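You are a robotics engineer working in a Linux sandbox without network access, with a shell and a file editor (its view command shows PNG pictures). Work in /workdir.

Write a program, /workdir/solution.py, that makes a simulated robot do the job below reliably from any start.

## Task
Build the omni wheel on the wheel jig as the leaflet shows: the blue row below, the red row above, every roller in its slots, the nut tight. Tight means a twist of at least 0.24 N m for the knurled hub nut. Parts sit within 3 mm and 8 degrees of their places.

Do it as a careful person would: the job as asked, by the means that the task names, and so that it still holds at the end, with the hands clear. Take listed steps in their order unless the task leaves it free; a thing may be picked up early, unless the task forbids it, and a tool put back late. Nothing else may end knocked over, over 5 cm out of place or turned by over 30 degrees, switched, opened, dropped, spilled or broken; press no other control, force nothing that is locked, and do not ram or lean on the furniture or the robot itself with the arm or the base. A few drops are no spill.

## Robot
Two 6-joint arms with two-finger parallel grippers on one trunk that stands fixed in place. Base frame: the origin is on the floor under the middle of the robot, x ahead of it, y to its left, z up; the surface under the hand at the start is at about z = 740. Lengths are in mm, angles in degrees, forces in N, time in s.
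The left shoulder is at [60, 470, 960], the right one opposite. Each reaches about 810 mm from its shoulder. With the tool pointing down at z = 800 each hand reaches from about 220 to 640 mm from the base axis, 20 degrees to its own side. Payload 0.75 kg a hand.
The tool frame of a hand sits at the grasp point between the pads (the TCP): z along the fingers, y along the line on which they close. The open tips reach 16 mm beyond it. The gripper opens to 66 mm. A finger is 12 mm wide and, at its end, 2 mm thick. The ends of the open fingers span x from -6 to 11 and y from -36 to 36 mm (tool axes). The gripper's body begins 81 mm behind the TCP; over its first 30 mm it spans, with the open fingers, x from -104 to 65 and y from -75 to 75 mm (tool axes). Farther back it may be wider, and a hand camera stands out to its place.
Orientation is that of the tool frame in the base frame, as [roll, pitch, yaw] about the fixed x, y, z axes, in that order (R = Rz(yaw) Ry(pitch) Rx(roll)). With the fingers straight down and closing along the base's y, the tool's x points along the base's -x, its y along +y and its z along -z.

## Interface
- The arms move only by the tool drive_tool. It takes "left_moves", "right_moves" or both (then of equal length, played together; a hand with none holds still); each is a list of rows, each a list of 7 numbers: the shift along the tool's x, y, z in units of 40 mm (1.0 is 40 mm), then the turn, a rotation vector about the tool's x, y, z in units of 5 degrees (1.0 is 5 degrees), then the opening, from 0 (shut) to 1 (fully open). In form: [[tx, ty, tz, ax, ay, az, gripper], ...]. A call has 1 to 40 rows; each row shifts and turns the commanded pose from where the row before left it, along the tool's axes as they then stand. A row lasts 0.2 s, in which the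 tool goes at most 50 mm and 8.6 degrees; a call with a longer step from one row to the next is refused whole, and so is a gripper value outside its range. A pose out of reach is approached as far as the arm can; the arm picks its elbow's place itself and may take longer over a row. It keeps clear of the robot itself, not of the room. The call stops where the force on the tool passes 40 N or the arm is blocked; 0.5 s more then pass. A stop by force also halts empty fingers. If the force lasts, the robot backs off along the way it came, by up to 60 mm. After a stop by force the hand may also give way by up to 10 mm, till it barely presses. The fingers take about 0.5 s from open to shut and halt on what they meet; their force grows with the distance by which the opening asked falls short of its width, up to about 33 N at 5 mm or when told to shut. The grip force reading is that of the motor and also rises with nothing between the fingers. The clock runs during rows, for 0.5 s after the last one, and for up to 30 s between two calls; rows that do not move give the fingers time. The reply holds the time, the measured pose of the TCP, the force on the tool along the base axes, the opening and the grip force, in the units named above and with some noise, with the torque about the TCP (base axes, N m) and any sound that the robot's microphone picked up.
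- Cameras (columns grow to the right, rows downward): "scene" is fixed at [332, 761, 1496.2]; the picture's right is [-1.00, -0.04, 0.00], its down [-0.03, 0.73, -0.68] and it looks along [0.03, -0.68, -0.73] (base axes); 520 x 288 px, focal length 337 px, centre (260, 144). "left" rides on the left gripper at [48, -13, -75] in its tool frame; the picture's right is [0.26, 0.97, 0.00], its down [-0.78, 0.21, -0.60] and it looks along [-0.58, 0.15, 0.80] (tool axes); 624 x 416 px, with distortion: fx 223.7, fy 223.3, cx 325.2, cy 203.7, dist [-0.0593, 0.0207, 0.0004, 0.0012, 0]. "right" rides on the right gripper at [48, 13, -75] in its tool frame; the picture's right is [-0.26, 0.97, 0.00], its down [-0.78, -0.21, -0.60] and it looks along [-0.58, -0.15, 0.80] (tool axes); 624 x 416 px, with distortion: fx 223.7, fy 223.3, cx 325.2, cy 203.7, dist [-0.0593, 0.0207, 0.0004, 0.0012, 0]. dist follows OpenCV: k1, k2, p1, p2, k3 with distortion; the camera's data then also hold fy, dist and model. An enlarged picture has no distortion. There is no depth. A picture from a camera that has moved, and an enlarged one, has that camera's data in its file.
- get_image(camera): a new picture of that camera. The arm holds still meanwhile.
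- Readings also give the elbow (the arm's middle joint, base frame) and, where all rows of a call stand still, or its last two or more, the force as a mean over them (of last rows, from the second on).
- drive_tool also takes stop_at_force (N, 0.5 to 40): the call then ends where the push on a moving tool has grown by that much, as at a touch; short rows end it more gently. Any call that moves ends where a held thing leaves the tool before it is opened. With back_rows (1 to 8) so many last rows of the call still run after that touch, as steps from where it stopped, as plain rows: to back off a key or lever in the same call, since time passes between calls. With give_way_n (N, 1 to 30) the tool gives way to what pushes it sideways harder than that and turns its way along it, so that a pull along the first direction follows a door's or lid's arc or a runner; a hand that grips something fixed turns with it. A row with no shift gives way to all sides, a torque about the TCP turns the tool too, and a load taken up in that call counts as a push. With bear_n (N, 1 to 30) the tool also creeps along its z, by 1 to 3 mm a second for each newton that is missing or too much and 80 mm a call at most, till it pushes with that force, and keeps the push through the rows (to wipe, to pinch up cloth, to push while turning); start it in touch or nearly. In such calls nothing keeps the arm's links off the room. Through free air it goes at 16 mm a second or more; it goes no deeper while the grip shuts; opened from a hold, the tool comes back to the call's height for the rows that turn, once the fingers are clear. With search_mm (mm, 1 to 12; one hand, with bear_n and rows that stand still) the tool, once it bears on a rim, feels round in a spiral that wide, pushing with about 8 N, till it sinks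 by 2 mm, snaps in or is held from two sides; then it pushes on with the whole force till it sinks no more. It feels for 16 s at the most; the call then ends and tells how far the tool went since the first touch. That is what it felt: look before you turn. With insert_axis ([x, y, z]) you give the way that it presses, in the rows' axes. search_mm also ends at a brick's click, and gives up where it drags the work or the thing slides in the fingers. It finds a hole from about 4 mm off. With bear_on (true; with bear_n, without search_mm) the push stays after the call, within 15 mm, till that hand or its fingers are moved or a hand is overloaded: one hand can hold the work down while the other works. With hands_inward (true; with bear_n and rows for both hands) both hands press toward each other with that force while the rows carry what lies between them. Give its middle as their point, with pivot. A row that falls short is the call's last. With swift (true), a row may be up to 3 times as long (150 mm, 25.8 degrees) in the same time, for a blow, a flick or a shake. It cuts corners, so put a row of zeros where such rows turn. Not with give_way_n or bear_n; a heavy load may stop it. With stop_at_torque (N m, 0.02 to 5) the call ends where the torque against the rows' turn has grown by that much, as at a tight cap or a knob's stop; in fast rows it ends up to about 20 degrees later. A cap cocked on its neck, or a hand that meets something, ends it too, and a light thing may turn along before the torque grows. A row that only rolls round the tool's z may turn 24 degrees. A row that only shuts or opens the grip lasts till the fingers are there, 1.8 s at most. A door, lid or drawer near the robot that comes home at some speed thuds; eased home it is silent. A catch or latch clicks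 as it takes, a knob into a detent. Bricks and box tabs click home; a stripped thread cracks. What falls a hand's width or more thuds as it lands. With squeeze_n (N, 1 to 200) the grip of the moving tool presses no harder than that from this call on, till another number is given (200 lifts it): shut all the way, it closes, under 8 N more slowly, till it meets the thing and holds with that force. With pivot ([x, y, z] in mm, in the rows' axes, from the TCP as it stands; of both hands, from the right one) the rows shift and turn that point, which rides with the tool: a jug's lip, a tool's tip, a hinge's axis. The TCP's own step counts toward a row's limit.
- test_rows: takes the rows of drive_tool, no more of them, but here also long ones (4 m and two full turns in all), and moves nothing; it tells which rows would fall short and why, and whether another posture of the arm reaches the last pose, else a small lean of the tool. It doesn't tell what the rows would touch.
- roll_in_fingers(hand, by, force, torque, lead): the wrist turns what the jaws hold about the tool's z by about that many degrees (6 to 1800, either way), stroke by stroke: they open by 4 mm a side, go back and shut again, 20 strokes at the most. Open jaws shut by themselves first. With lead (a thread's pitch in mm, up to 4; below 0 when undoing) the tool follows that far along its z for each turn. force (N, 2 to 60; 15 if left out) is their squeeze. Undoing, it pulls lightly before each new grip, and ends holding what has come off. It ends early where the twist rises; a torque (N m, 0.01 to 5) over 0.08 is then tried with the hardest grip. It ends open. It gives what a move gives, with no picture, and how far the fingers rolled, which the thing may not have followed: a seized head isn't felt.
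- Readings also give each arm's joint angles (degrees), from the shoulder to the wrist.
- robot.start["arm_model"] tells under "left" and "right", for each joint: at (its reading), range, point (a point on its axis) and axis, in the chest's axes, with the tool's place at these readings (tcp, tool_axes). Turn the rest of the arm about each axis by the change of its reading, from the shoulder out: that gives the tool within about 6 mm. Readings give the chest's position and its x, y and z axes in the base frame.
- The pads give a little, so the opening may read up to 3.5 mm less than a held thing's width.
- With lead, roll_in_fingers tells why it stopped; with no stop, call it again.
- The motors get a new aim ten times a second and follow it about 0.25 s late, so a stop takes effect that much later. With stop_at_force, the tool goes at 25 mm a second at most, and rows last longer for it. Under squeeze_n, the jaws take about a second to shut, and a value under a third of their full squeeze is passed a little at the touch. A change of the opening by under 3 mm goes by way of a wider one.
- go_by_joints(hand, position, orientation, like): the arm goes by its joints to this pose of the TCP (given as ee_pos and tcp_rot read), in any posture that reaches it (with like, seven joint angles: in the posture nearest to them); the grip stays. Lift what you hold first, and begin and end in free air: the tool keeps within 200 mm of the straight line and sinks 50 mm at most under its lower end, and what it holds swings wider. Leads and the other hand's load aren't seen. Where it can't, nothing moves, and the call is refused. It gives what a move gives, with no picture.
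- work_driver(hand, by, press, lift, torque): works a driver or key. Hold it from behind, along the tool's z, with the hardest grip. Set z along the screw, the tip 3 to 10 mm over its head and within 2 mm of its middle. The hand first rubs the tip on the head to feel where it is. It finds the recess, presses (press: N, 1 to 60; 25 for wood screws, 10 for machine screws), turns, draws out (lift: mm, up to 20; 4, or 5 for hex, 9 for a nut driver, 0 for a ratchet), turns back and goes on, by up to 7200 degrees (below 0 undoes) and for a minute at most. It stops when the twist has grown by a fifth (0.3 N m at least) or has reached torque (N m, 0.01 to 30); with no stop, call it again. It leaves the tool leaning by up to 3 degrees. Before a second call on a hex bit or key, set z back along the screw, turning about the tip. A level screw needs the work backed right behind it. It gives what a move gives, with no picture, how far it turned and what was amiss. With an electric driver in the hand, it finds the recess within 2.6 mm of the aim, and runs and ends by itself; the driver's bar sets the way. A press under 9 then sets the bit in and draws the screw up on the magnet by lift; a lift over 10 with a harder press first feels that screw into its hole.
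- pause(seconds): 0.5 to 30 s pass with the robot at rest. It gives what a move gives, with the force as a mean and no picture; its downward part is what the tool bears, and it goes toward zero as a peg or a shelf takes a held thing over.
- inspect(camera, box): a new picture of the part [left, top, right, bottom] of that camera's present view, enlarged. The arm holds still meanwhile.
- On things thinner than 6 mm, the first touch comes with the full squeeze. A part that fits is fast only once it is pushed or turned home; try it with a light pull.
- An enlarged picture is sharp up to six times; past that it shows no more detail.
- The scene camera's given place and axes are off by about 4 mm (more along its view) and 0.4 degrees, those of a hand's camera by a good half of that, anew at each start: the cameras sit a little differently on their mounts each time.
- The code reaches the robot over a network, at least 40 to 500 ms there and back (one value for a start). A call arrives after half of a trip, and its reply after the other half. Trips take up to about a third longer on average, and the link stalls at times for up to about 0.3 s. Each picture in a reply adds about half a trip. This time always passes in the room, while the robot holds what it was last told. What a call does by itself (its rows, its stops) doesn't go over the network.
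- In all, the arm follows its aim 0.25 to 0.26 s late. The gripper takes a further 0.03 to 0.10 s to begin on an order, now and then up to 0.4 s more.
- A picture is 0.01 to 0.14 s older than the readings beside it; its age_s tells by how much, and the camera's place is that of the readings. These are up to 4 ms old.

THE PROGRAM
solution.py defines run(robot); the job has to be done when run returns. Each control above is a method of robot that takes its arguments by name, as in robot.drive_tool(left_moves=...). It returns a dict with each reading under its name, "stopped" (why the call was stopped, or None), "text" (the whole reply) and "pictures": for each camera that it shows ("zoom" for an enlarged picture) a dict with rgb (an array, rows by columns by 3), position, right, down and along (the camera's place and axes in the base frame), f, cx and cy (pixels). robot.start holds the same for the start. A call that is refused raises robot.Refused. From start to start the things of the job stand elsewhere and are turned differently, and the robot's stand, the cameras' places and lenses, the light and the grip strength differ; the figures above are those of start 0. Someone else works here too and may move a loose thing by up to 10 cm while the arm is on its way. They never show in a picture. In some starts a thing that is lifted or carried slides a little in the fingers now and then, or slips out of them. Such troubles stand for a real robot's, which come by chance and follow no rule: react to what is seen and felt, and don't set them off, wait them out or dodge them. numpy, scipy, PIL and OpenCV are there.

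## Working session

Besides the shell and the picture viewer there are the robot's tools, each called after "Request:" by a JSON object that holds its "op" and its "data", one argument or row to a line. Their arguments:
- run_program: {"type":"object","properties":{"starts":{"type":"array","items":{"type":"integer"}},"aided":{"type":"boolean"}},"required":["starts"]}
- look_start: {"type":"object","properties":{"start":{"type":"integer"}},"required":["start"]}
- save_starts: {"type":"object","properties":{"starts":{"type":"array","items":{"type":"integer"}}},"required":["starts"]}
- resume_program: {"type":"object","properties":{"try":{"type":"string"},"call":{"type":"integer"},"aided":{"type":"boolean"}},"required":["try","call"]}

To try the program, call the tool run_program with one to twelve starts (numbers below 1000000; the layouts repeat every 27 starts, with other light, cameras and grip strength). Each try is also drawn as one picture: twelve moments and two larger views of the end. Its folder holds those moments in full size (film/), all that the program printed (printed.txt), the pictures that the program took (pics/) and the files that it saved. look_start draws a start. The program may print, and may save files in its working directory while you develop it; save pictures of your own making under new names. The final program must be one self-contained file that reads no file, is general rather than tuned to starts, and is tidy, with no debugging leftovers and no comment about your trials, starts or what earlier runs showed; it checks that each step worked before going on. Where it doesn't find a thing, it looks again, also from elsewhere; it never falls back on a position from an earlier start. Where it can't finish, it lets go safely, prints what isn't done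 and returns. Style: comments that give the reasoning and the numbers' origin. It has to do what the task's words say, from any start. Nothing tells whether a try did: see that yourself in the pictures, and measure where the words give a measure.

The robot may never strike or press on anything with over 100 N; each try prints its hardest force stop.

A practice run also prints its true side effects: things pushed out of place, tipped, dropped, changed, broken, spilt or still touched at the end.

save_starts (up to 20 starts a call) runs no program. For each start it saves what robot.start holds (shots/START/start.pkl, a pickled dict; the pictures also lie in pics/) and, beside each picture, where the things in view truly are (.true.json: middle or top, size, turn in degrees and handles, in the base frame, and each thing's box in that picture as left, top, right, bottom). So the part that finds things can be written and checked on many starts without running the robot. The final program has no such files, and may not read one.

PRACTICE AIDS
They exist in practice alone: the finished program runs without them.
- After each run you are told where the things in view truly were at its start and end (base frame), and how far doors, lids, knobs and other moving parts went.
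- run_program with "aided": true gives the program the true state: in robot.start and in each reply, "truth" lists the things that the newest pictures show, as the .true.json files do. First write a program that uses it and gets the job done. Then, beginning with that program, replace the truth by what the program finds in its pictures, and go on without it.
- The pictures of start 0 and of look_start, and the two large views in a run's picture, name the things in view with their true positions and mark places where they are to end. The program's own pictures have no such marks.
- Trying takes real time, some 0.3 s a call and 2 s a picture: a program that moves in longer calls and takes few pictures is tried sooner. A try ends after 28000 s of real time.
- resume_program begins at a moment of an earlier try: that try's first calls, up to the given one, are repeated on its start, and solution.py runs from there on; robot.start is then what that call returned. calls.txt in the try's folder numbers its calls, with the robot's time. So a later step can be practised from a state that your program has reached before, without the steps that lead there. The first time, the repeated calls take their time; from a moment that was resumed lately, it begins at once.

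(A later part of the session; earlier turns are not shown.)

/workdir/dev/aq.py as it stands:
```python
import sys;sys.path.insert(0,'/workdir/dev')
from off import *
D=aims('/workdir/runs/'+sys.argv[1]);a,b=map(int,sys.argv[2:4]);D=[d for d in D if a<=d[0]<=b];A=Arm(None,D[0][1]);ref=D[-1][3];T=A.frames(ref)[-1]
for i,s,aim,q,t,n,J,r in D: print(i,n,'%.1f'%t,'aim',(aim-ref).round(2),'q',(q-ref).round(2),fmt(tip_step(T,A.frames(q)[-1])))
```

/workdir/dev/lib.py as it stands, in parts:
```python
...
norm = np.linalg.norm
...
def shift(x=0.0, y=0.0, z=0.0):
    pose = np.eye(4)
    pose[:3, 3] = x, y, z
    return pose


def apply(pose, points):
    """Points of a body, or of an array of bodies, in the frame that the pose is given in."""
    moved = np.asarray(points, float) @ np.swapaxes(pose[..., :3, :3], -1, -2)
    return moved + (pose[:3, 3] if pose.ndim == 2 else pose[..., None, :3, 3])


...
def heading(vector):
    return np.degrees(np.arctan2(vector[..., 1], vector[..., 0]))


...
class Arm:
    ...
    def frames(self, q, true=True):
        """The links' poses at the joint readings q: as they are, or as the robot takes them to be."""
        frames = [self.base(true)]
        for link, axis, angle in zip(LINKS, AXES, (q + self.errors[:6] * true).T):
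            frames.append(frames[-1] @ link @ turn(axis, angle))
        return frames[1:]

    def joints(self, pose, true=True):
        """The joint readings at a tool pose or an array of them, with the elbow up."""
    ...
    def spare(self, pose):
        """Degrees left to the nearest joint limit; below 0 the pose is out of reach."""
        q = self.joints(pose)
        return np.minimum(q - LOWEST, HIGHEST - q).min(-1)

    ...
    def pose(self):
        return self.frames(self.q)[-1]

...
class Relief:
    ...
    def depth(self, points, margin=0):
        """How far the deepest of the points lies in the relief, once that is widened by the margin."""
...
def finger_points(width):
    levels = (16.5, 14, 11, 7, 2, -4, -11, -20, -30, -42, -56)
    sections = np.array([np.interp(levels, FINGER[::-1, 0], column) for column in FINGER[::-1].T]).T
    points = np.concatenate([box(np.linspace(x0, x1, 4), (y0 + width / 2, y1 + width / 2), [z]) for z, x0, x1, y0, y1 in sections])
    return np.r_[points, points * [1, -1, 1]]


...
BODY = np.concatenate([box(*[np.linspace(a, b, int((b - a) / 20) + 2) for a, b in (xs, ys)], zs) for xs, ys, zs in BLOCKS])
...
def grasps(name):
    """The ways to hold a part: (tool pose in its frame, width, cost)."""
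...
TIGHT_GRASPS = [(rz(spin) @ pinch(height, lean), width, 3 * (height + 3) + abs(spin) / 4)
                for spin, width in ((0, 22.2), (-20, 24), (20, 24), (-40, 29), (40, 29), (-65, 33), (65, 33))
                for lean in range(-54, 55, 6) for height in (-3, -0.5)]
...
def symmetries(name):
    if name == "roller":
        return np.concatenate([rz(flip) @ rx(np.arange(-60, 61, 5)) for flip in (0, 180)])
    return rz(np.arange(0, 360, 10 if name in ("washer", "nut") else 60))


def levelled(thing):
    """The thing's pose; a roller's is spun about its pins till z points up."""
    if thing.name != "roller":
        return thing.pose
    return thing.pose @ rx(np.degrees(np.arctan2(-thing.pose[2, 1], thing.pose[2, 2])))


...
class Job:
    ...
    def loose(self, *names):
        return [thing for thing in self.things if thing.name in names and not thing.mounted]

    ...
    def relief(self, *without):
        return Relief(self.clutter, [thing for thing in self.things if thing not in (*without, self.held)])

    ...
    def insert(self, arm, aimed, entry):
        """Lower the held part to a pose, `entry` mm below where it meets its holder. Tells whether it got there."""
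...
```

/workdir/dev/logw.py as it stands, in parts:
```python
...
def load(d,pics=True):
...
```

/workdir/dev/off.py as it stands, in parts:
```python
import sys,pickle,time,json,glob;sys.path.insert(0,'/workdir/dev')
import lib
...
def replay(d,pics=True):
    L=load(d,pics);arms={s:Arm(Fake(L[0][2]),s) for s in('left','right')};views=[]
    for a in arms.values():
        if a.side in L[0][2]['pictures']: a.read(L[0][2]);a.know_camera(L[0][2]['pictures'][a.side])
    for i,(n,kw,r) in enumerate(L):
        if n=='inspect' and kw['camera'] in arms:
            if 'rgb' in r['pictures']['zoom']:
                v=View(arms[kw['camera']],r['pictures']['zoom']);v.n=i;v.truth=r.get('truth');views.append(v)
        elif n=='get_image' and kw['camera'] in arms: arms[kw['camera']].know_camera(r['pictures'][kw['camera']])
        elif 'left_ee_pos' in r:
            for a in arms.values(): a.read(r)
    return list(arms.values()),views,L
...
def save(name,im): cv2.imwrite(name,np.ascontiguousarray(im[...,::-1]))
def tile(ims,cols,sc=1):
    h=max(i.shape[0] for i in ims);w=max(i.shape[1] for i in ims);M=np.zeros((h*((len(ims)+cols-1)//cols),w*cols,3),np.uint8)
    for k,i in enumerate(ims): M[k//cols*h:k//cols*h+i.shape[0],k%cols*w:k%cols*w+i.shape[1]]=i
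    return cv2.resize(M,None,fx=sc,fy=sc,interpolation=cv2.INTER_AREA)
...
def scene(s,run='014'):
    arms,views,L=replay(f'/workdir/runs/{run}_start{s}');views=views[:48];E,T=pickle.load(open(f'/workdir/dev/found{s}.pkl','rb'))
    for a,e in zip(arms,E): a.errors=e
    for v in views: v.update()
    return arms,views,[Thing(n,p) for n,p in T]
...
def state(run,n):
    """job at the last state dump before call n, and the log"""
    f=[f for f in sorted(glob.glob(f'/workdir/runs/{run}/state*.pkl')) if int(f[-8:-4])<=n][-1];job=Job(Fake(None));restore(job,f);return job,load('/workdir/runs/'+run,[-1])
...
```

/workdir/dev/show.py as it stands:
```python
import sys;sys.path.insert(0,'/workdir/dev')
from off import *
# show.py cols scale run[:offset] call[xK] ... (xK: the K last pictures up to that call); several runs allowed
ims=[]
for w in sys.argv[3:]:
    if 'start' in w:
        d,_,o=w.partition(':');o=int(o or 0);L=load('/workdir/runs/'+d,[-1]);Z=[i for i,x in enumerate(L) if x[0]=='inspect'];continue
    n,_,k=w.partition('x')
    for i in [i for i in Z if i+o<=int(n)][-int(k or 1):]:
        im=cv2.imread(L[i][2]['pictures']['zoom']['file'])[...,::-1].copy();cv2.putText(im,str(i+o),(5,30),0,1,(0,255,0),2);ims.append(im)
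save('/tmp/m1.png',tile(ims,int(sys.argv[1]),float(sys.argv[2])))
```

View /tmp/m1.png

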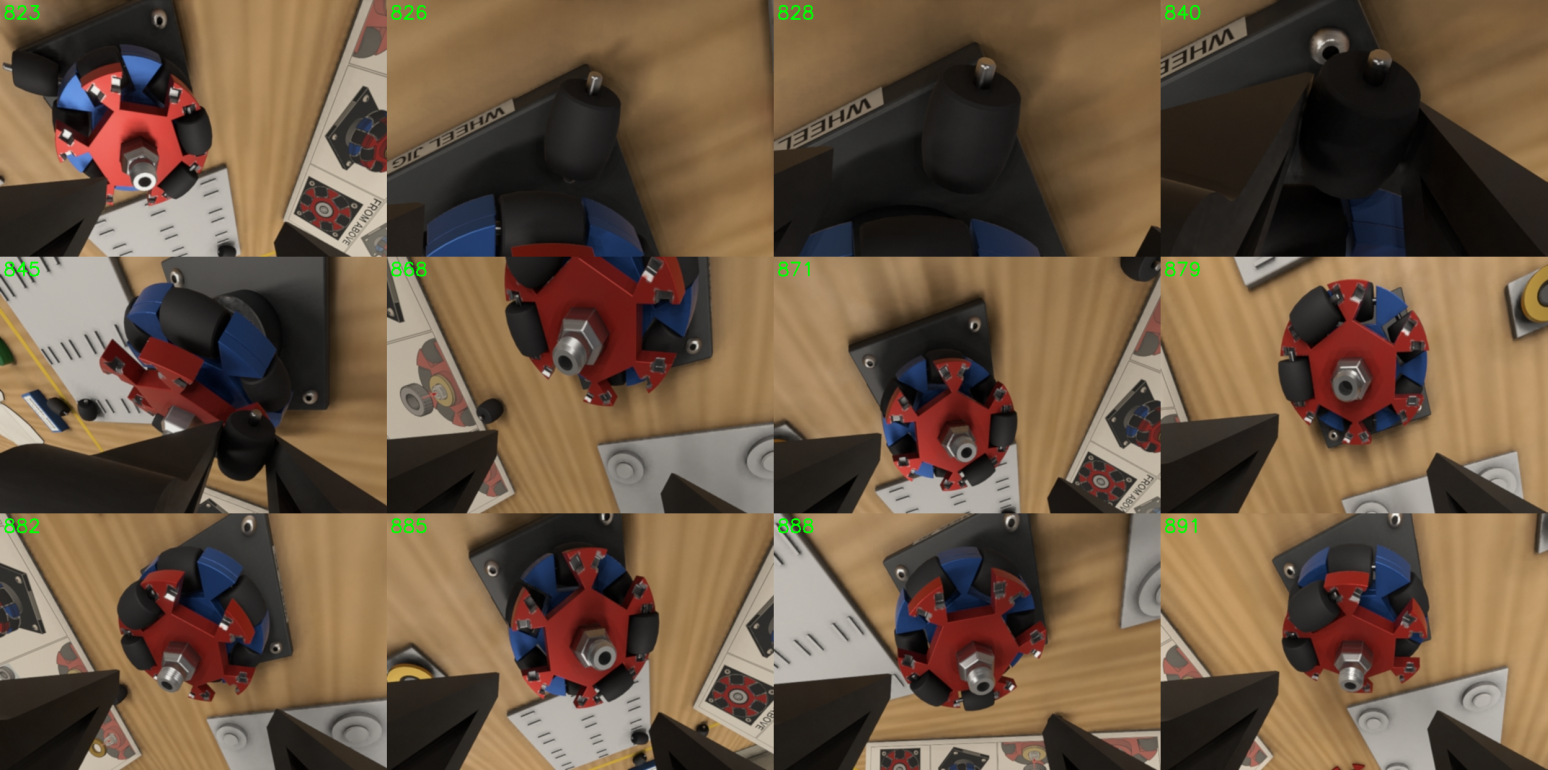

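```bash
cd /workdir; sed -n 619,680p runs/024_start6/notes.txt | cut -c1-250; echo; awk '/TROUBLE 998/,/STATE 17/' runs/024_start4/notes.txt | cut -c1-150 | head -70
```

```text
#### STATE 16 call 1782 wall 2946 cpu 374 mem 384
== plan 1782 red cover [558.7 312.9 754.9] left 2.14 38 True [19.6 27.3]
saw 1787 red cover [-0.3 -0.0 0.1 0.1 -0.1 0.1] 0.66
saw 1789 red cover [0.1 -0.0 0.4 -0.1 -0.1 -0.0] 0.59
  at 16.28 [0.2 1.4 -0.1 -0.4] [0.3 -0.3] 0.59
  at 6 [0.3 -1.0 -0.2 0.7] [-0.3 -0.3] 0.91
  at 2.50 [0.2 1.2 0.5 -0.2] [0.1 -0.3] 0.54
  at 0 [0.4 0.8 0.3 -0.1] [0.1 -0.3] 0.34
closing [0.5 -0.3 -0.5 0.0] 0.53
closed [-0.3 -0.7 -0.4 -1.0] 36.80 17.80
in hand 1799 [0.1 0.3 0.1 0.2 0.1 0.1] [52.9] [9.0 0.3 23.4] 36.80
goal cost 1.30 0
in hand 1803 [0.2 -0.0 0.0 0.2 0.2 -0.1] [54.3] [9.1 0.3 23.4] 36.70
  at 38.08 [-1.7 1.0 -0.3 -2.2] [-0.9 -0.1] -0.40
  at 34.08 [0.4 0.7 0.2 -0.1] [-1.1 -0.5] -0.34
  at 31.08 [1.2 -2.4 -0.1 3.7] [-1.8 -0.9] 0.43
  at 24.08 [-1.2 0.9 0.3 -1.1] [-0.8 0.1] 0.24
  at 18.08 [-0.2 0.7 0.1 -0.2] [-0.6 -0.1] 0.20
  at 13.56 [0.9 -0.2 -0.1 3.4] [-0.8 -0.5] 1.20
  at 9.04 [0.5 -0.3 0.0 0.2] [-0.7 -0.1] 1.04
  at 4.52 [1.1 -0.9 0.0 4.1] [-0.8 -0.2] 2.17
  at 0.00 [1.7 -1.2 0.5 6.0] [-0.9 -0.1] 3.69
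down [1.0 -1.6 0.0 4.6] [-0.6 0.3] 4.49
wiggled [0.6 -0.8 -1.0 3.2] [0.3 -0.0] 3.68
TROUBLE 1820 stopped in row 12 (left hand): the force on the tool passed its limit at 40 N (the readings are from after the stop); the commanded pose is now the measured one [500.3 5.4 846.2]
goal cost 1.18 0
in hand 1828 [-0.8 -0.2 0.2 2.1 -8.5 2.3] [62.2] [8.3 0.1 23.5] 36.20
  at 11 [0.4 -0.2 0.1 0.5] [0.0 -0.2] 0.55
  at 7 [0.9 0.1 0.0 0.4] [0.1 -0.3] 0.76
  at 4 [-0.1 -0.0 0.2 0.0] [0.1 -0.1] 0.70
  at 2.00 [-0.4 0.4 0.1 0.0] [0.2 0.0] 0.59
  at 0.00 [-0.5 0.9 0.1 0.8] [0.3 0.1] 1.00
down [0.2 0.0 -0.0 0.5] [0.1 -0.1] 0.80
examined 1861 red cover [310.7 139.7 747.5] 0.76 3
found red cover [310.7 139.7 747.5] 0.76
== plan 1861 red cover [310.7 139.7 747.5] left 2.46 38 True [26.7 27.3]
saw 1864 red cover [-0.1 -0.3 -0.0 -0.1 0.0 0.0] 0.73
saw 1866 red cover [0.2 0.0 0.1 0.0 0.0 -0.0] 0.70
  at 13.25 [1.1 -0.4 -0.0 0.7] [0.0 -0.3] 1.27
  at 6 [-0.6 -0.3 0.1 1.1] [0.1 0.2] 1.76
  at 2.50 [-1.2 0.4 -0.1 0.2] [0.2 0.3] 1.37
  at 0 [0.7 -0.6 -0.1 -1.3] [-0.2 -0.3] 1.05
closing [0.3 -0.1 0.1 -1.4] 1.15
closed [-0.7 0.7 0.1 -1.1] 36.60 17.70
in hand 1876 [-0.6 0.4 -0.2 0.0 0.1 0.2] [68.0] [9.2 0.4 22.5] 36.40
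goal cost 1.82 0
in hand 1880 [-0.0 -0.0 0.2 0.3 -0.3 0.1] [64.2] [9.1 0.3 22.8] 36.40
  at 38.08 [-0.9 1.3 -0.0 -1.0] [-1.4 -0.5] 0.01
  at 34.08 [-0.1 0.3 -0.0 -0.1] [-1.4 -0.5] -0.45
  at 31.08 [1.2 -1.3 0.0 3.0] [-1.9 -0.8] 0.06
  at 24.08 [-1.5 1.0 -0.3 -1.1] [-0.5 -0.3] -0.25
  at 18.08 [-0.1 -0.8 -0.0 2.6] [-1.0 -0.5] 0.51
  at 13.56 [0.3 -0.3 -0.1 2.4] [-0.8 -0.4] 0.64
  at 9.04 [1.5 -1.4 -0.1 2.4] [-1.0 -0.6] 0.99
  at 4.52 [0.8 -0.4 0.1 1.1] [-0.5 -0.4] 1.49
  at 0.00 [1.7 -1.1 0.4 4.8] [-0.8 -0.5] 2.83
down [1.1 -0.6 0.3 4.0] [-0.7 0.1] 4.08
wiggled [0.8 -0.2 -1.1 -0.3] [0.1 -0.2] 2.14
examined 1914 red cover [508.4 -2.2 821.3] 0.70 3
   sits red cover [-0.1 0.3 0.1] 0.47
   sits red cover [-0.1 0.3 0.1] 0.47
#### STATE 17 call 1914 wall 3207 cpu 379 mem 384

TROUBLE 998 stopped in row 6 (left hand): the held thing left the tool; the commanded pose is now the measured one [593.3 264.0 795.0]
examined 1026 red cover [596.2 262.5 754.5] 0.72 3
found red cover [596.2 262.5 754.5] 0.72
== plan 1026 red cover [596.2 262.5 754.5] left 4.22 38 True [28.9 36.5]
saw 1029 red cover [0.1 -0.1 -0.2 0.0 -0.1 -0.1] 0.70
saw 1031 red cover [0.0 0.1 0.1 -0.1 -0.0 -0.0] 0.60
  at 15.46 [-0.5 -0.4 0.3 0.7] [0.0 -0.1] 1.21
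  at 6 [0.6 -0.4 -0.2 1.1] [0.1 -0.3] 1.61
  at 2.50 [-0.8 0.7 -0.2 -1.6] [0.5 0.2] 0.67
  at 0 [0.3 0.3 0.4 1.4] [0.1 -0.4] 1.36
closing [-0.3 0.7 -0.0 -1.5] 0.48
closed [0.5 0.6 0.1 -1.4] 36.80 17.00
in hand 1040 [-0.9 0.0 0.0 -0.2 0.2 0.0] [53.2] [10.8 0.0 21.5] 36.80
goal cost 5.24 0
in hand 1044 [-0.0 -0.0 0.0 0.0 -0.1 -0.1] [52.7] [10.8 -0.0 21.5] 36.80
  at 38.06 [-1.0 0.7 -0.1 -0.8] [-0.6 -0.9] 0.49
  at 34.06 [0.6 0.3 0.2 -0.0] [-0.7 -1.1] 0.26
  at 31.06 [1.2 -0.2 0.2 0.8] [-0.8 -1.2] 0.31
  at 24.06 [0.0 1.7 0.2 -1.9] [-0.1 -0.6] -0.01
  at 18.06 [1.4 -0.5 0.0 3.0] [-0.7 -1.0] 0.62
  at 13.55 [-1.2 0.8 -0.0 -1.1] [-0.2 -0.1] -0.00
  at 9.03 [-0.7 0.3 -0.0 1.2] [-0.2 -0.2] 0.31
  at 4.52 [0.5 -0.3 0.0 3.6] [-0.5 -0.4] 1.17
  at 0.00 [1.7 -2.0 0.3 7.7] [-1.2 -0.6] 2.93
down [2.0 -2.1 0.3 7.4] [-1.2 -0.7] 4.34
TROUBLE 1058 the left hand does not follow [510.9 -49.4 840.8]
goal cost 2.12 0
in hand 1065 [0.7 0.0 -0.5 2.4 1.7 3.5] [58.3] [11.6 0.0 21.0] 36.50
  at 11 [-1.1 1.9 0.1 -1.8] [-2.5 1.4] 0.39
  at 7 [-0.1 -0.4 -0.3 0.9] [-3.0 1.0] 1.19
  at 4 [-0.1 -1.2 -0.1 0.6] [-3.5 1.1] 1.67
  at 2.00 [-0.2 -0.1 -0.1 0.8] [-3.0 1.0] 1.53
  at 0.00 [-0.3 -0.0 -0.4 1.9] [-2.7 0.9] 2.46
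down [0.3 0.1 -0.1 0.5] [-2.4 1.1] 3.40
examined 1110 red cover [328.3 88.7 747.4] 0.75 3
found red cover [328.3 88.7 747.4] 0.75
== plan 1110 red cover [328.3 88.7 747.4] right 2.01 38 True [24.0 24.2]
saw 1117 red cover [-0.1 -0.3 0.1 0.3 -0.0 -0.0] 0.71
saw 1119 red cover [-0.0 -0.1 0.2 -0.0 0.0 -0.0] 0.65
  at 13.40 [-0.1 1.8 0.1 3.6] [0.3 -0.1] 0.46
  at 6 [-0.1 -0.9 0.2 0.4] [-0.4 -0.1] 0.60
  at 2.50 [-0.7 1.0 0.2 -0.1] [0.2 0.1] 0.40
  at 0 [0.1 0.3 0.1 1.2] [0.2 -0.2] 1.19
closing [0.1 -0.8 -0.2 -0.8] 0.88
closed [0.0 -0.2 -0.3 -0.8] 36.60 17.70
in hand 1132 [-1.4 -0.9 0.0 -0.6 -0.4 -0.8] [52.8] [7.1 -0.9 23.6] 36.60
goal cost 2.20 0
in hand 1136 [0.6 0.1 1.6 -1.4 0.0 -2.9] [58.9] [7.7 -0.8 25.2] 36.30
  at 38.06 [-0.2 -1.2 -0.1 -0.9] [2.4 -1.5] 1.34
  at 34.06 [-0.7 -0.8 -0.2 -1.6] [2.4 -1.2] 0.84
  at 31.06 [-0.5 -0.7 -0.2 -1.0] [2.3 -1.1] 0.28
  at 24.06 [-0.3 -0.5 -0.2 0.2] [2.2 -0.8] -0.24
  at 18.06 [0.7 1.4 0.2 3.1] [2.5 -1.0] 0.93
  at 13.55 [-0.6 -0.7 0.0 1.9] [1.8 -0.4] 1.23
  at 9.03 [-1.0 -0.2 0.1 0.7] [2.0 -0.4] 2.51
  at 4.52 [-0.6 -0.0 0.1 0.3] [2.1 -0.4] 2.97
  at 0.00 [-0.5 -0.2 0.2 1.4] [1.6 -0.4] 2.86
down [-0.5 -0.2 0.2 1.4] [1.6 -0.4] 2.86
examined 1164 red cover [511.7 -51.5 820.9] 0.72 3
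   sits red cover [-0.1 0.1 0.3] 0.62
   sits red cover [-0.1 0.1 0.3] 0.62
#### STATE 17 call 1164 wall 2062 cpu 132 mem 385
```

```bash
cd /workdir; export OMP_NUM_THREADS=1; python3 dev/aq.py 024_start6 1812 1826; rm -f /tmp/m1.png; python3 dev/show.py 4 0.62 024_start6 1820x3 1860x5
```

```text
1812 2 3837.0 aim [ 16.52  11.58 -32.77 -23.66 -27.9  149.99] q [ 16.58  11.59 -32.08 -23.6  -27.88 149.9 ] [200.7 -147.0 -121.7 50.0]
1813 3 3838.2 aim [ 16.52  12.3  -32.75 -23.69 -28.23 150.03] q [ 16.58  11.91 -32.16 -23.5  -28.17 149.3 ] [201.3 -147.3 -121.2 47.4]
1814 2 3839.1 aim [ 16.52  12.69 -32.76 -23.78 -28.   150.53] q [ 16.6   12.32 -32.91 -23.9  -27.62 149.4 ] [201.3 -148.5 -121.2 46.8]
1815 2 3840.1 aim [ 16.52  12.99 -32.75 -23.6  -27.53 150.94] q [ 16.64  12.39 -32.98 -24.19 -27.58 149.9 ] [201.1 -148.8 -121.5 46.6]
1816 1 3840.9 aim [ 16.52  12.99 -32.75 -23.27 -26.83 150.99] q [ 16.62  12.39 -33.01 -23.89 -27.2  150.  ] [200.6 -147.6 -121.7 45.9]
1817 3 3842.1 aim [ 16.52  13.   -32.76 -23.06 -26.74 145.27] q [ 16.64  12.48 -33.   -23.39 -26.89 145.3 ] [200.7 -145.8 -117.7 44.3]
1818 4 3843.5 aim [ 16.52  13.   -32.77 -23.45 -26.66 156.43] q [ 16.59  12.56 -33.18 -23.9  -26.9  153.  ] [200.1 -147.3 -124.4 44.6]
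1819 2 3844.4 aim [ 16.52  13.   -32.75 -23.26 -26.63 151.26] q [ 16.52  12.61 -33.3  -23.39 -26.71 150.8 ] [200.3 -146.9 -122.7 44.5]
1820 12 3847.3 aim [ 16.52   4.49 -32.75 -23.18 -23.39 151.05] q [ 16.51  11.52 -32.73 -23.19 -23.83 150.3 ] [193.3 -139.7 -122.5 48.2]
1822 8 3850.7 aim [ 16.52   6.62 -32.72 -23.15 -21.85 150.19] q [ 16.42   7.9  -32.75 -22.89 -22.04 150.1 ] [193.8 -140.8 -122.6 86.5]
1824 40 3860.2 aim [ 0.3  -1.98 -0.83 -0.25 -0.12  3.82] q [ 0.29  0.07 -0.98 -0.3  -0.37  3.8 ] [3.9 -5.7 -3.1 1.9]
1825 3 3861.4 aim [-0.05 -1.58 -0.22  0.27  0.33  0.07] q [0. 0. 0. 0. 0. 0.] [0.0 0.0 0.0 0.0]
```

```bash
cd /workdir; export OMP_NUM_THREADS=1; cat > dev/mid.py <<'E'
import sys;sys.path.insert(0,'/workdir/dev')
from off import *
# mid.py cols half run call[xK]... : the middle of the pictures, enlarged
ims=[];h=int(sys.argv[2])
for w in sys.argv[3:]:
    if 'start' in w:
        L=load('/workdir/runs/'+w,[-1]);Z=[i for i,x in enumerate(L) if x[0]=='inspect'];continue
    n,_,k=w.partition('x')
    for i in [i for i in Z if i<=int(n)][-int(k or 1):]:
        im=cv2.imread(L[i][2]['pictures']['zoom']['file'])[...,::-1];H,W=im.shape[:2]
        im=cv2.resize(im[H//2-h:H//2+h,W//2-h:W//2+h],(260,260),interpolation=cv2.INTER_CUBIC);im=(255*(im/255)**.6).astype(np.uint8);cv2.putText(im,str(i),(5,20),0,.6,(0,255,0),1);ims.append(im)
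save('/tmp/m1.png',tile(ims,int(sys.argv[1])))
E
rm -f /tmp/m1.png; python3 dev/mid.py 6 90 024_start4 905x3 024_start14 918x3 024_start6 1243x3 024_start11 1471x3;  awk '/TROUBLE 918/,/STATE 16/' runs/024_start14/notes.txt | grep -v "^  at" | cut -c1-150;  awk '/TROUBLE 905/,/STATE 16/' runs/024_start4/notes.txt | grep -v "^  at" | cut -c1-150; awk '/TROUBLE 1243/,/STATE 8/' runs/024_start6/notes.txt | grep -v "^  at" | cut -c1-150
```

```text
TROUBLE 918 the roller is not in its seat [502.3 259.6 910.4]
wheel 939 [0.1 0.0 -0.2 0.1 -0.3 0.0] 0.53
examined 948 roller [528.9 228.1 817.1] 0.51 3
found roller [528.9 228.1 817.1] 0.51
   sits roller [-0.7 -0.1 6.4] 19.63
== plan 948 roller [528.9 228.1 817.1] left 13.54 22.20 True [10.6 24.7]
saw 951 roller [-0.2 -0.0 0.2 -0.1 0.1 -0.3] 0.36
saw 953 roller [-0.0 0.1 0.3 -0.1 -0.3 0.1] 0.38
closing [0.7 -0.3 -0.1 -0.9] 0.42
closed [-0.0 0.2 0.1 -1.5] 20.80 18.30
in hand 964 [0.9 -0.3 -0.9 -0.2 3.8 -0.9] [43.9] [4.6 -0.3 11.2] 20.80
goal cost 2.10 0
in hand 968 [0.2 0.0 -0.2 -0.1 0.4 -0.2] [46.6] [4.8 -0.3 11.0] 20.80
saw 969 red disc [-0.4 -0.0 0.0 0.1 -0.0 1.4] 0.55
down [0.6 0.2 0.3 0.8] [0.2 1.3] 0.79
examined 985 roller [527.7 228.0 810.8] 0.52 3
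   sits roller [-1.1 0.3 0.4] 2.72
   sits roller [-1.1 0.3 0.4] 2.72
#### STATE 16 call 985 wall 1800 cpu 127 mem 384
TROUBLE 905 the roller is not in its seat [514.7 -123.4 913.0]
wheel 926 [-0.0 -0.1 0.1 0.1 -0.0 -0.0] 0.42
wheel 926 [-0.0 -0.0 0.0 -0.3 -0.1 -0.0] 0.43
examined 936 roller [534.7 -84.9 818.3] 0.62 3
found roller [534.7 -84.9 818.3] 0.62
   sits roller [3.0 -0.9 7.9] 23.03
== plan 936 roller [534.7 -84.9 818.3] right 16.20 22.20 True [38.0 26.7]
saw 939 roller [-0.3 -0.1 0.4 0.2 -0.4 0.3] 0.55
saw 941 roller [0.0 -0.4 0.5 0.2 -0.2 -0.2] 0.45
closing [0.6 -0.4 -0.2 0.2] 0.46
closed [1.0 0.9 0.0 0.9] 20.90 18.40
in hand 952 [-1.4 -0.8 0.1 0.0 0.6 0.2] [48.0] [3.6 -0.8 13.3] 20.90
goal cost 1.65 0
in hand 956 [-0.1 -0.0 0.3 -0.0 -0.9 -0.3] [44.3] [3.5 -0.8 13.6] 20.90
saw 957 red disc [0.2 -0.8 0.3 0.1 0.4 1.2] 0.60
down [0.4 -0.1 -0.1 -0.2] [0.2 -2.4] 2.40
examined 978 roller [531.6 -85.2 811.0] 0.53 3
   sits roller [-1.2 0.2 0.8] 1.34
   sits roller [-1.2 0.2 0.8] 1.34
#### STATE 16 call 978 wall 1814 cpu 126 mem 385
TROUBLE 1243 the roller is not in its seat [493.4 75.3 890.7]
wheel 1265 [0.4 -0.1 -0.2 0.2 -0.2 -0.1] 0.53
examined 1277 roller [506.9 37.4 792.2] 0.47 3
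found roller [506.9 37.4 792.2] 0.47
   sits roller [-0.4 0.2 6.5] 20.51
== plan 1277 roller [506.9 37.4 792.2] left 14.02 22.20 True [22.1 22.5]
saw 1280 roller [0.1 -0.1 -0.1 0.0 -0.0 -0.1] 0.36
saw 1282 roller [-1.0 -1.4 0.0 0.3 -0.6 -0.6] 0.27
closing [0.0 0.7 0.1 -1.9] -0.06
closed [-1.2 0.7 -0.3 -2.2] 21.00 18.40
in hand 1294 [-0.7 0.3 -0.9 -0.1 -1.1 0.5] [40.8] [-0.1 0.3 10.7] 21.00
goal cost 1.87 0
in hand 1299 [0.2 0.0 -0.4 0.1 -0.2 -0.4] [43.5] [0.1 0.3 10.3] 21.00
saw 1300 blue disc [0.2 -0.1 0.1 0.1 -0.2 -0.1] 0.45
down [0.2 -0.4 -0.0 0.5] [-0.6 0.4] 0.40
examined 1320 roller [506.9 37.0 785.8] 0.42 3
   sits roller [-0.2 -0.3 0.1] 2.69
   sits roller [-0.2 -0.3 0.1] 2.69
#### STATE 8 call 1320 wall 2272 cpu 285 mem 384
```

View /tmp/m1.png

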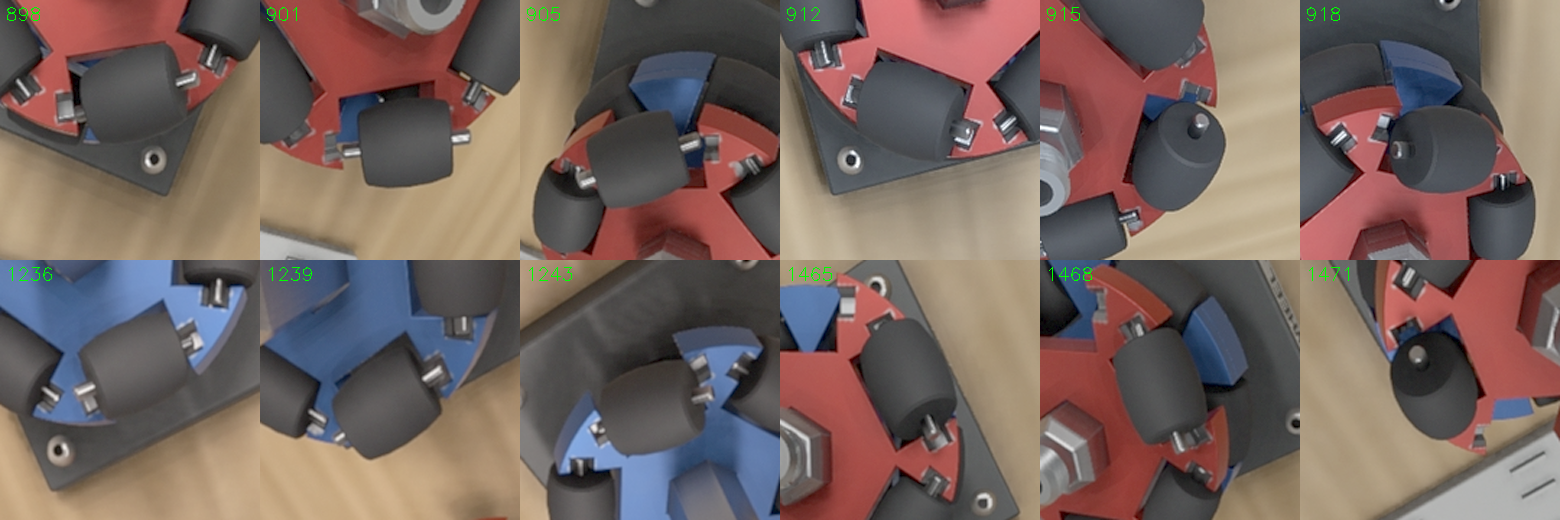

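```bash
cd /workdir; awk '/TROUBLE 379/,/TROUBLE 738/' runs/024_start11/notes.txt | grep -E "TROUBLE|plan|found|examined|STATE|wheel" | cut -c1-130 | head -50; echo ...; awk '/TROUBLE 1151/,0' runs/024_start11/notes.txt | grep -E "TROUBLE|plan|found|examined|STATE|wheel|sits" | cut -c1-130 | uniq; head -22 runs/024_start11/notes.txt
```

```text
TROUBLE 379 the roller is not in its seat [532.2 66.4 894.6]
wheel 400 [-0.1 0.2 0.3 0.0 0.1 0.0] 0.60
examined 409 roller [480.4 65.6 781.4] 0.03 3
examined 420 roller [548.7 61.1 763.6] 0.04 3
examined 430 roller [513.0 82.4 780.3] -0.01 3
examined 455 roller [633.3 33.6 751.6] 0.56 3
found roller [633.3 33.6 751.6] 0.56
== plan 455 roller [288.0 -46.4 750.8] left 6.99 34.60 True [10.0 25.8]
examined 506 roller [545.1 27.9 785.7] 0.53 3
#### STATE 4 call 506 wall 1120 cpu 119 mem 386
== plan 506 roller [482.7 -293.1 751.1] right 11.47 34.60 True [0.3 45.2]
examined 551 roller [544.0 69.7 786.8] 0.37 3
#### STATE 5 call 551 wall 1197 cpu 121 mem 386
== plan 551 roller [463.8 -63.9 759.2] left 8.80 34.60 True [25.0 20.2]
examined 596 roller [508.7 86.4 785.6] 0.50 3
#### STATE 6 call 596 wall 1254 cpu 122 mem 386
== plan 596 roller [377.7 -101.0 750.9] left 8.59 34.60 True [35.0 20.5]
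examined 634 roller [477.7 66.0 786.0] 0.44 3
#### STATE 7 call 634 wall 1309 cpu 124 mem 386
== plan 634 roller [343.2 -222.8 750.9] right 4.00 34.60 True [0.4 25.4]
examined 690 roller [479.7 27.1 786.2] 0.51 3
#### STATE 8 call 690 wall 1398 cpu 126 mem 386
== plan 690 roller [633.3 33.6 751.6] right 1006.52 22.20 False [61.5 18.0]
TROUBLE 690 no hand can get at the roller [467.3 65.8 890.4]
wheel 711 [0.0 0.0 -0.0 0.1 0.0 -0.0] 0.58
examined 738 roller [633.2 33.8 751.9] 0.60 3
found roller [633.2 33.8 751.9] 0.60
== plan 738 roller [633.2 33.8 751.9] right 1006.52 22.20 False [62.1 18.0]
TROUBLE 738 no hand can get at the roller [584.9 58.7 844.4]
...
TROUBLE 1151 no hand can get at the roller [583.9 59.7 847.0]
wheel 1172 [0.1 0.0 -0.0 -0.2 0.0 0.0] 0.59
examined 1199 roller [633.1 33.7 752.1] 0.62 3
found roller [633.1 33.7 752.1] 0.62
#### STATE 8 call 1199 wall 2739 cpu 644 mem 386
== plan 1199 blue cover [370.1 361.0 750.5] left 0.96 38 True [14.7 17.6]
examined 1249 blue cover [512.3 47.0 795.9] 0.61 3
   sits blue cover [0.4 -0.3 0.2] 0.44
#### STATE 9 call 1249 wall 2805 cpu 645 mem 386
== plan 1249 red disc [549.8 177.0 757.9] left 1.23 54 True [18.3 17.8]
examined 1296 red disc [512.5 47.3 808.3] 0.69 3
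   sits red disc [0.3 -0.4 0.1] 0.63
#### STATE 10 call 1296 wall 2853 cpu 646 mem 386
== plan 1296 roller [471.4 -180.2 759.0] right 7.57 34.60 True [0.8 45.1]
examined 1346 roller [531.6 80.6 810.7] 0.54 3
   sits roller [0.1 0.2 0.4] 2.94
#### STATE 11 call 1346 wall 2938 cpu 648 mem 386
== plan 1346 roller [333.1 -152.7 750.9] right 8.97 34.60 False [1.0 0.3]
== plan 1381 roller [330.0 -55.0 751.0] left 2.97 34.60 True [15.0 15.2]
examined 1424 roller [492.9 80.9 810.8] 0.46 3
   sits roller [-0.1 -0.0 0.4] 0.96
#### STATE 12 call 1424 wall 3060 cpu 653 mem 386
== plan 1424 roller [546.6 -309.1 751.0] right 8.03 34.60 True [5.0 45.3]
examined 1471 roller [473.5 46.5 813.7] 0.19 3
TROUBLE 1471 the roller is not in its seat [459.0 85.7 916.9]
wheel 1492 [-0.0 -0.0 0.2 0.1 0.1 -0.1] 0.54
examined 1502 roller [473.0 47.2 817.0] 0.58 3
found roller [473.0 47.2 817.0] 0.58
   sits roller [0.1 -0.1 6.8] 19.89
== plan 1502 roller [473.0 47.2 817.0] left 14.07 22.20 True [14.1 24.9]
examined 1538 roller [472.9 48.3 810.8] 0.49 3
   sits roller [-0.2 -0.2 0.7] 2.38
#### STATE 13 call 1538 wall 3297 cpu 691 mem 386
== plan 1538 roller [655.8 -231.5 751.1] right 5.61 34.60 True [25.0 25.3]
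examined 1589 roller [492.3 14.1 811.3] 0.57 3
   sits roller [-0.4 0.1 0.7] 2.62
#### STATE 14 call 1589 wall 3383 cpu 693 mem 386
== plan 1589 roller [614.8 -39.8 751.2] right 21.04 22.20 True [36.1 35.5]
examined 1631 roller [533.5 15.2 811.3] 0.58 3
   sits roller [1.1 0.3 0.8] 2.09
#### STATE 15 call 1631 wall 3460 cpu 695 mem 386
== plan 1631 roller [633.1 33.7 752.1] left 1009.75 34.60 True [60.0 35.4]
TROUBLE 1631 no hand can get at the roller [517.7 51.0 920.8]
wheel 1652 [-0.1 0.2 0.0 -0.1 -0.0 -0.1] 0.61
examined 1662 roller [550.6 78.2 758.0] 0.06 3
found jig [510.9 47.4 755.5] 0.72
found tray [492.1 -147.4 742.7] 0.82
found board [482.5 236.1 750.4] 0.39
found blue cover [369.2 360.0 750.9] 0.52
found red cover [527.8 371.9 750.3] 0.51
found blue disc [422.5 170.7 757.8] 0.50
found red disc [548.1 176.1 757.2] 0.43
found nut [431.5 -285.9 746.2] 0.81
found washer [375.3 32.0 755.6] 0.71
found hub [292.3 33.2 776.2] 0.53
found roller [601.5 83.9 751.4] 0.60
found roller [471.5 -179.9 759.3] 0.57
found roller [464.0 -63.8 759.3] 0.54
found roller [614.5 -39.8 751.7] 0.52
found roller [333.1 -152.6 750.6] 0.51
found roller [288.1 -46.4 750.5] 0.51
found roller [377.7 -100.8 751.0] 0.51
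found roller [655.9 -231.3 751.4] 0.50
found roller [481.8 -292.1 750.1] 0.45
found roller [342.7 -222.2 751.1] 0.45
examined 116 roller [471.3 63.4 761.1] 0.37 3
found roller [471.3 63.4 761.1] 0.37
```

```bash
cd /workdir; export OMP_NUM_THREADS=1; rm -f /tmp/m1.png; python3 dev/show.py 4 0.62 024_start11 354 1447 738x2 024_start6 143x2 384x2
```

```text
(no output)
```

View /tmp/m1.png

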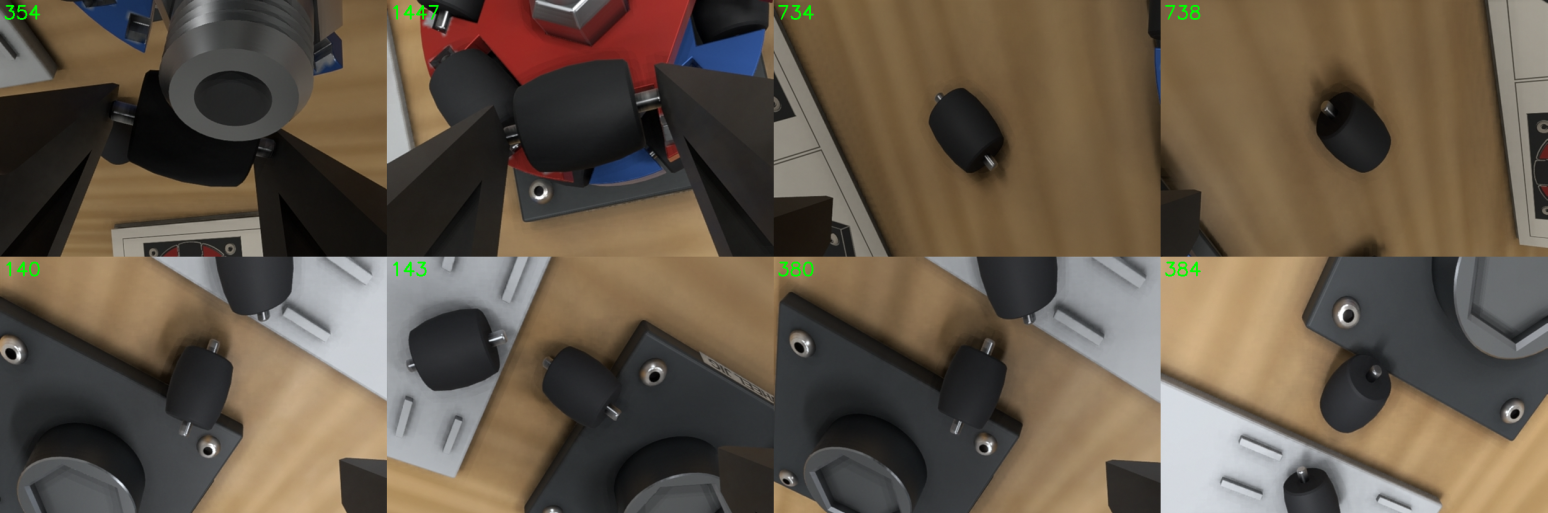

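```bash
cd /workdir; export OMP_NUM_THREADS=1; rm -f /tmp/m1.png; python3 dev/show.py 2 0.9 024_start11 1441 1447; cat runs/02[34]_start*/notes.txt | grep -E "^saw [0-9]+ (blue|red) disc" | awk '{print $NF}' | sort -n | head -20 | tr '\n' ' '; echo; grep -h -A1 "^goal cost" runs/02[34]_start*/notes.txt | grep "in hand" | python3 -c "
import sys,re,numpy as np
for l in sys.stdin:
    b=re.findall(r'\[([^\]]*)\]',l);d=np.array(b[0].split(),float)
    if np.linalg.norm(d[:3])>1.2 or max(abs(d[3]),abs(d[5]))>3: print(l.strip())"
```

```text
-0.08 0.01 0.01 0.07 0.09 0.12 0.24 0.26 0.31 0.34 0.34 0.36 0.38 0.38 0.38 0.38 0.38 0.38 0.39 0.40 
in hand 778 [-0.0 -0.1 -0.0 -3.7 -0.3 -1.8] [42.9] [2.7 1.1 13.0] 33.30
in hand 1222 [1.1 0.1 2.1 1.1 0.6 -0.3] [64.2] [4.3 0.2 13.1] 34.10
in hand 414 [-0.7 -0.4 1.4 6.1 24.8 5.0] [39.1 43.4] [3.3 0.9 12.0] 33.80
in hand 456 [0.5 0.0 1.2 -0.2 0.0 -0.4] [22.5 15.2] [2.4 -0.3 14.0] 33.70
in hand 727 [0.2 0.0 2.2 0.3 0.0 -0.4] [64.1] [5.0 1.2 14.9] 33.70
in hand 770 [1.0 0.2 0.8 -0.9 0.0 -1.1] [62.9] [5.4 1.2 13.0] 33.80
in hand 1169 [0.6 0.7 -1.4 -0.6 -0.1 0.4] [54.3] [10.1 0.9 17.3] 32.80
in hand 762 [0.0 0.2 -0.0 -3.6 -0.1 -2.1] [71.9] [3.6 0.1 11.2] 33.30
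in hand 163 [0.4 -0.2 -1.2 -0.3 3.3 -0.7] [57.0] [4.0 -0.2 11.0] 20.10
in hand 354 [4.2 0.3 -6.7 -2.1 -24.1 -3.2] [35.4 39.5] [10.2 0.2 2.4] 33.40
in hand 657 [0.6 -0.0 2.8 0.1 0.0 -0.4] [63.9] [-0.2 0.7 13.0] 33.60
in hand 1447 [-0.3 -0.1 5.7 1.7 24.0 -0.8] [33.0 56.1] [-0.0 0.5 18.1] 33.40
in hand 301 [-0.4 0.3 0.5 -2.2 23.3 -5.2] [5.8 7.8] [2.7 -0.3 12.3] 33.40
in hand 1163 [-0.4 -0.1 2.2 1.3 0.0 -0.6] [42.9] [2.3 -0.7 14.4] 33.70
in hand 415 [-2.2 0.1 3.1 -1.3 18.0 -0.2] [10.6 10.7] [2.6 -0.1 12.9] 33.50
in hand 605 [-1.0 -0.1 3.6 0.5 -12.0 -0.1] [3.8 5.7] [2.5 -0.9 15.1] 33.70
in hand 1034 [0.7 0.0 -1.4 -0.0 -0.0 0.2] [64.2] [1.4 -1.0 12.7] 33.70
in hand 469 [0.3 -0.1 2.4 0.6 0.4 -3.6] [65.3] [-0.2 -0.2 26.4] 37.20
in hand 598 [1.3 -0.3 -0.3 -0.2 2.8 -0.2] [54.5] [6.2 -0.5 12.7] 20.80
in hand 750 [0.4 0.0 2.2 -1.2 0.0 0.2] [51.0] [3.0 -0.4 13.5] 33.70
in hand 863 [0.3 0.0 1.8 0.2 -0.0 0.1] [72.8] [3.6 1.2 14.1] 33.70
in hand 584 [0.0 -0.1 2.8 0.1 -0.1 0.1] [56.4] [4.2 -0.3 21.5] 53.80
in hand 1090 [0.8 0.1 -1.4 0.7 -1.0 0.0] [70.1] [2.1 -0.3 18.9] 33.00
in hand 1065 [0.7 0.0 -0.5 2.4 1.7 3.5] [58.3] [11.6 0.0 21.0] 36.50
in hand 1136 [0.6 0.1 1.6 -1.4 0.0 -2.9] [58.9] [7.7 -0.8 25.2] 36.30
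in hand 1230 [0.7 -0.1 -1.1 -0.8 0.7 0.3] [50.9] [8.0 -0.9 17.3] 32.50
in hand 696 [3.4 8.0 4.0 -10.2 -13.3 -13.8] [-2.3 15.1] [6.5 8.2 15.3] 33.60
in hand 932 [7.2 2.4 1.2 6.1 -17.3 4.7] [19.6 21.1] [10.2 2.7 11.9] 33.80
in hand 1151 [-6.0 -2.4 3.0 32.8 7.8 33.6] [-1.0 12.4] [-1.3 -1.6 15.0] 33.80
in hand 432 [-3.4 -0.1 4.9 0.1 12.0 1.3] [16.8 20.9] [1.9 0.0 13.5] 33.60
in hand 913 [0.1 -0.2 -0.1 3.4 -0.1 1.5] [64.3] [4.4 0.6 12.4] 33.50
```

View /tmp/m1.png

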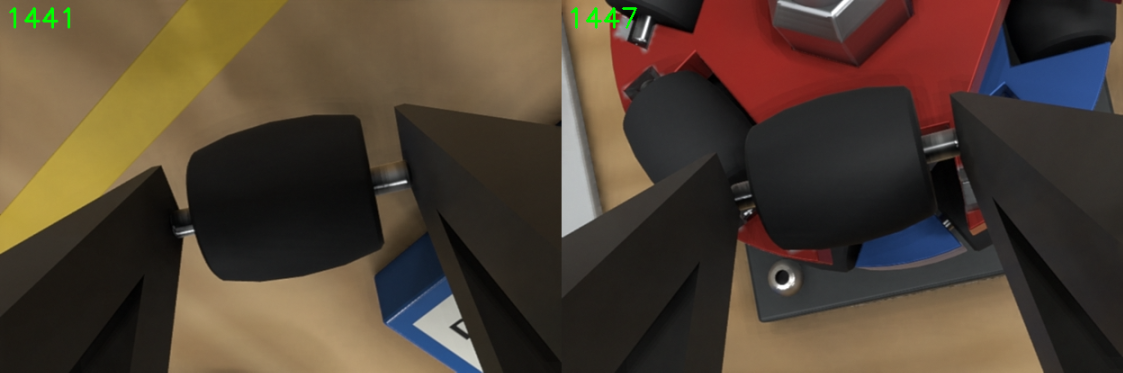

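```bash
cd /workdir; export OMP_NUM_THREADS=1; cp -r parts dev/parts_v3
cat > dev/t_reach.py <<'E'
import sys;sys.path.insert(0,'/workdir/dev')
from off import *
job,L=state('024_start11',1631);part=min(job.loose('roller'),key=lambda t:norm(t.middle-[633,34,751]));rel=job.relief(part);print(heading(part.pose[:,0]))
for arm in job.arms:
    R=[]
    for g,w,c in TIGHT_GRASPS+grasps('roller'):
        T=levelled(part)@symmetries('roller')@g;f=finger_points(w+7)
        for t,s0,s1,d0,d1 in zip(T,arm.spare(T),arm.spare(shift(z=60)@T),rel.depth(apply(T,f)),rel.depth(apply(T,BODY),3)+6): R.append((s0,s1,d0,d1,w,c,np.degrees(np.arccos(-t[2,2]*.9999)),*arm.joints(t)))
    R=np.array(R);ok=(R[:,0]>0)&(R[:,1]>0);print(arm.side,ok.sum(),(ok&(R[:,2]<0)).sum())
    X=R[ok&(R[:,2]<0)];print(X[np.argsort(X[:,3])[:4]])
    X=R[(R[:,2]<0)&(R[:,3]<0)];print(X[np.argsort(-np.minimum(X[:,0],X[:,1]))[:4]])
E
python3 dev/t_reach.py
```

```text
114.72121837249229
left 368 93
[[   0.46    7.25   -7.37   14.87   24.     12.5    45.46  -32.06   69.54   41.22  -36.55   32.92 -149.08]
 [   1.17    6.5    -1.03   16.6    24.     12.5    41.36  -34.49   68.83   40.56  -20.13   32.18 -158.38]
 [   0.25    7.13   -4.96   17.29   24.      5.     45.46  -32.11   69.75   41.29  -36.76   32.67 -148.85]
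 [   1.57    8.76   -6.06   20.01   24.     12.5    50.55  -31.07   68.43   46.48  -51.68   29.04 -137.62]]
[[ -15.86  -10.89   -4.79   -0.6    24.     12.5    45.32  -29.86   80.46   18.14  -35.85   49.86   20.1 ]
 [ -22.78  -22.78   -2.86  -35.46   22.2     6.     27.38  -44.83   80.36   11.22   25.93   99.6  -162.4 ]
 [ -22.78  -22.78   -4.09  -23.62   22.2     6.     24.13  -43.64   79.95   11.22   21.7   101.14 -160.24]
 [ -22.78  -22.78   -5.39   -3.1    22.2     6.     21.51  -42.45   79.65   11.22   17.52  102.82 -158.22]]
right 0 0
[]
[[-22.77 -22.77  -3.76  -0.25  22.2    0.    44.9   31.14  83.77  11.23  41.99  68.3   74.68]
 [-22.77 -22.77  -6.11  -2.6   22.2    7.5   44.9   31.15  83.58  11.23  41.93  68.43  74.83]
 [-22.77 -22.77  -4.83  -0.49  22.2    7.5   46.88  31.27  84.12  11.23  43.05  64.34  70.76]
 [-22.77 -22.77  -3.77 -15.78  22.2    0.    39.74  32.64  82.7   11.23  34.86  67.16  79.22]]
```

```bash
cd /workdir; export OMP_NUM_THREADS=1; cat >> dev/t_reach.py <<'E'
arm=job.arms[0]
for q in ([-32.06,69.54,41.22,-36.55,32.92,-149.08],[-34.49,68.83,40.56,-20.13,32.18,-158.38]):
    T=arm.frames(np.array(q))[-1];P=apply(T,BODY);d=rel.depth(P[:,None],3)
    for i in np.argsort(-d)[:3]: print(BODY[i],P[i],d[i])
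E
python3 dev/t_reach.py | tail -6; ls runs/024_start11 runs/024_start11/film | head -50 | tr '\n' ' '
```

```text
[-118.  -25.  -92.] [537.5  162.38 744.38] 8.83851481762838
[-25.    44.44 -72.  ] [556.3   66.21 809.72] 3.811635924747293
[-118.     -8.33  -92.  ] [526.11 150.93 748.52] -2.9304424183345645
[-25.  80. -98.] [515.78  47.75 829.79] 10.579518406824718
[-25.    44.44 -72.  ] [551.76  59.33 807.18] 6.3556103568056415
[-25.    62.22 -72.  ] [539.18  46.87 808.73] 4.7822352164331505
runs/024_start11: calls.txt film film.png log.pkl notes.txt pics printed.txt solution.py state0139.pkl state0207.pkl state0246.pkl state0295.pkl state0332.pkl state0506.pkl state0551.pkl state0596.pkl state0634.pkl state0690.pkl state1199.pkl state1249.pkl state1296.pkl state1346.pkl state1424.pkl state1538.pkl state1589.pkl state1631.pkl  runs/024_start11/film: 00_0s.png 01_82s.png 02_145s.png 03_369s.png 04_572s.png 05_1011s.png 06_1245s.png 07_1720s.png 08_2174s.png 09_3004s.png 10_3509s.png 11_4060s.png 
```

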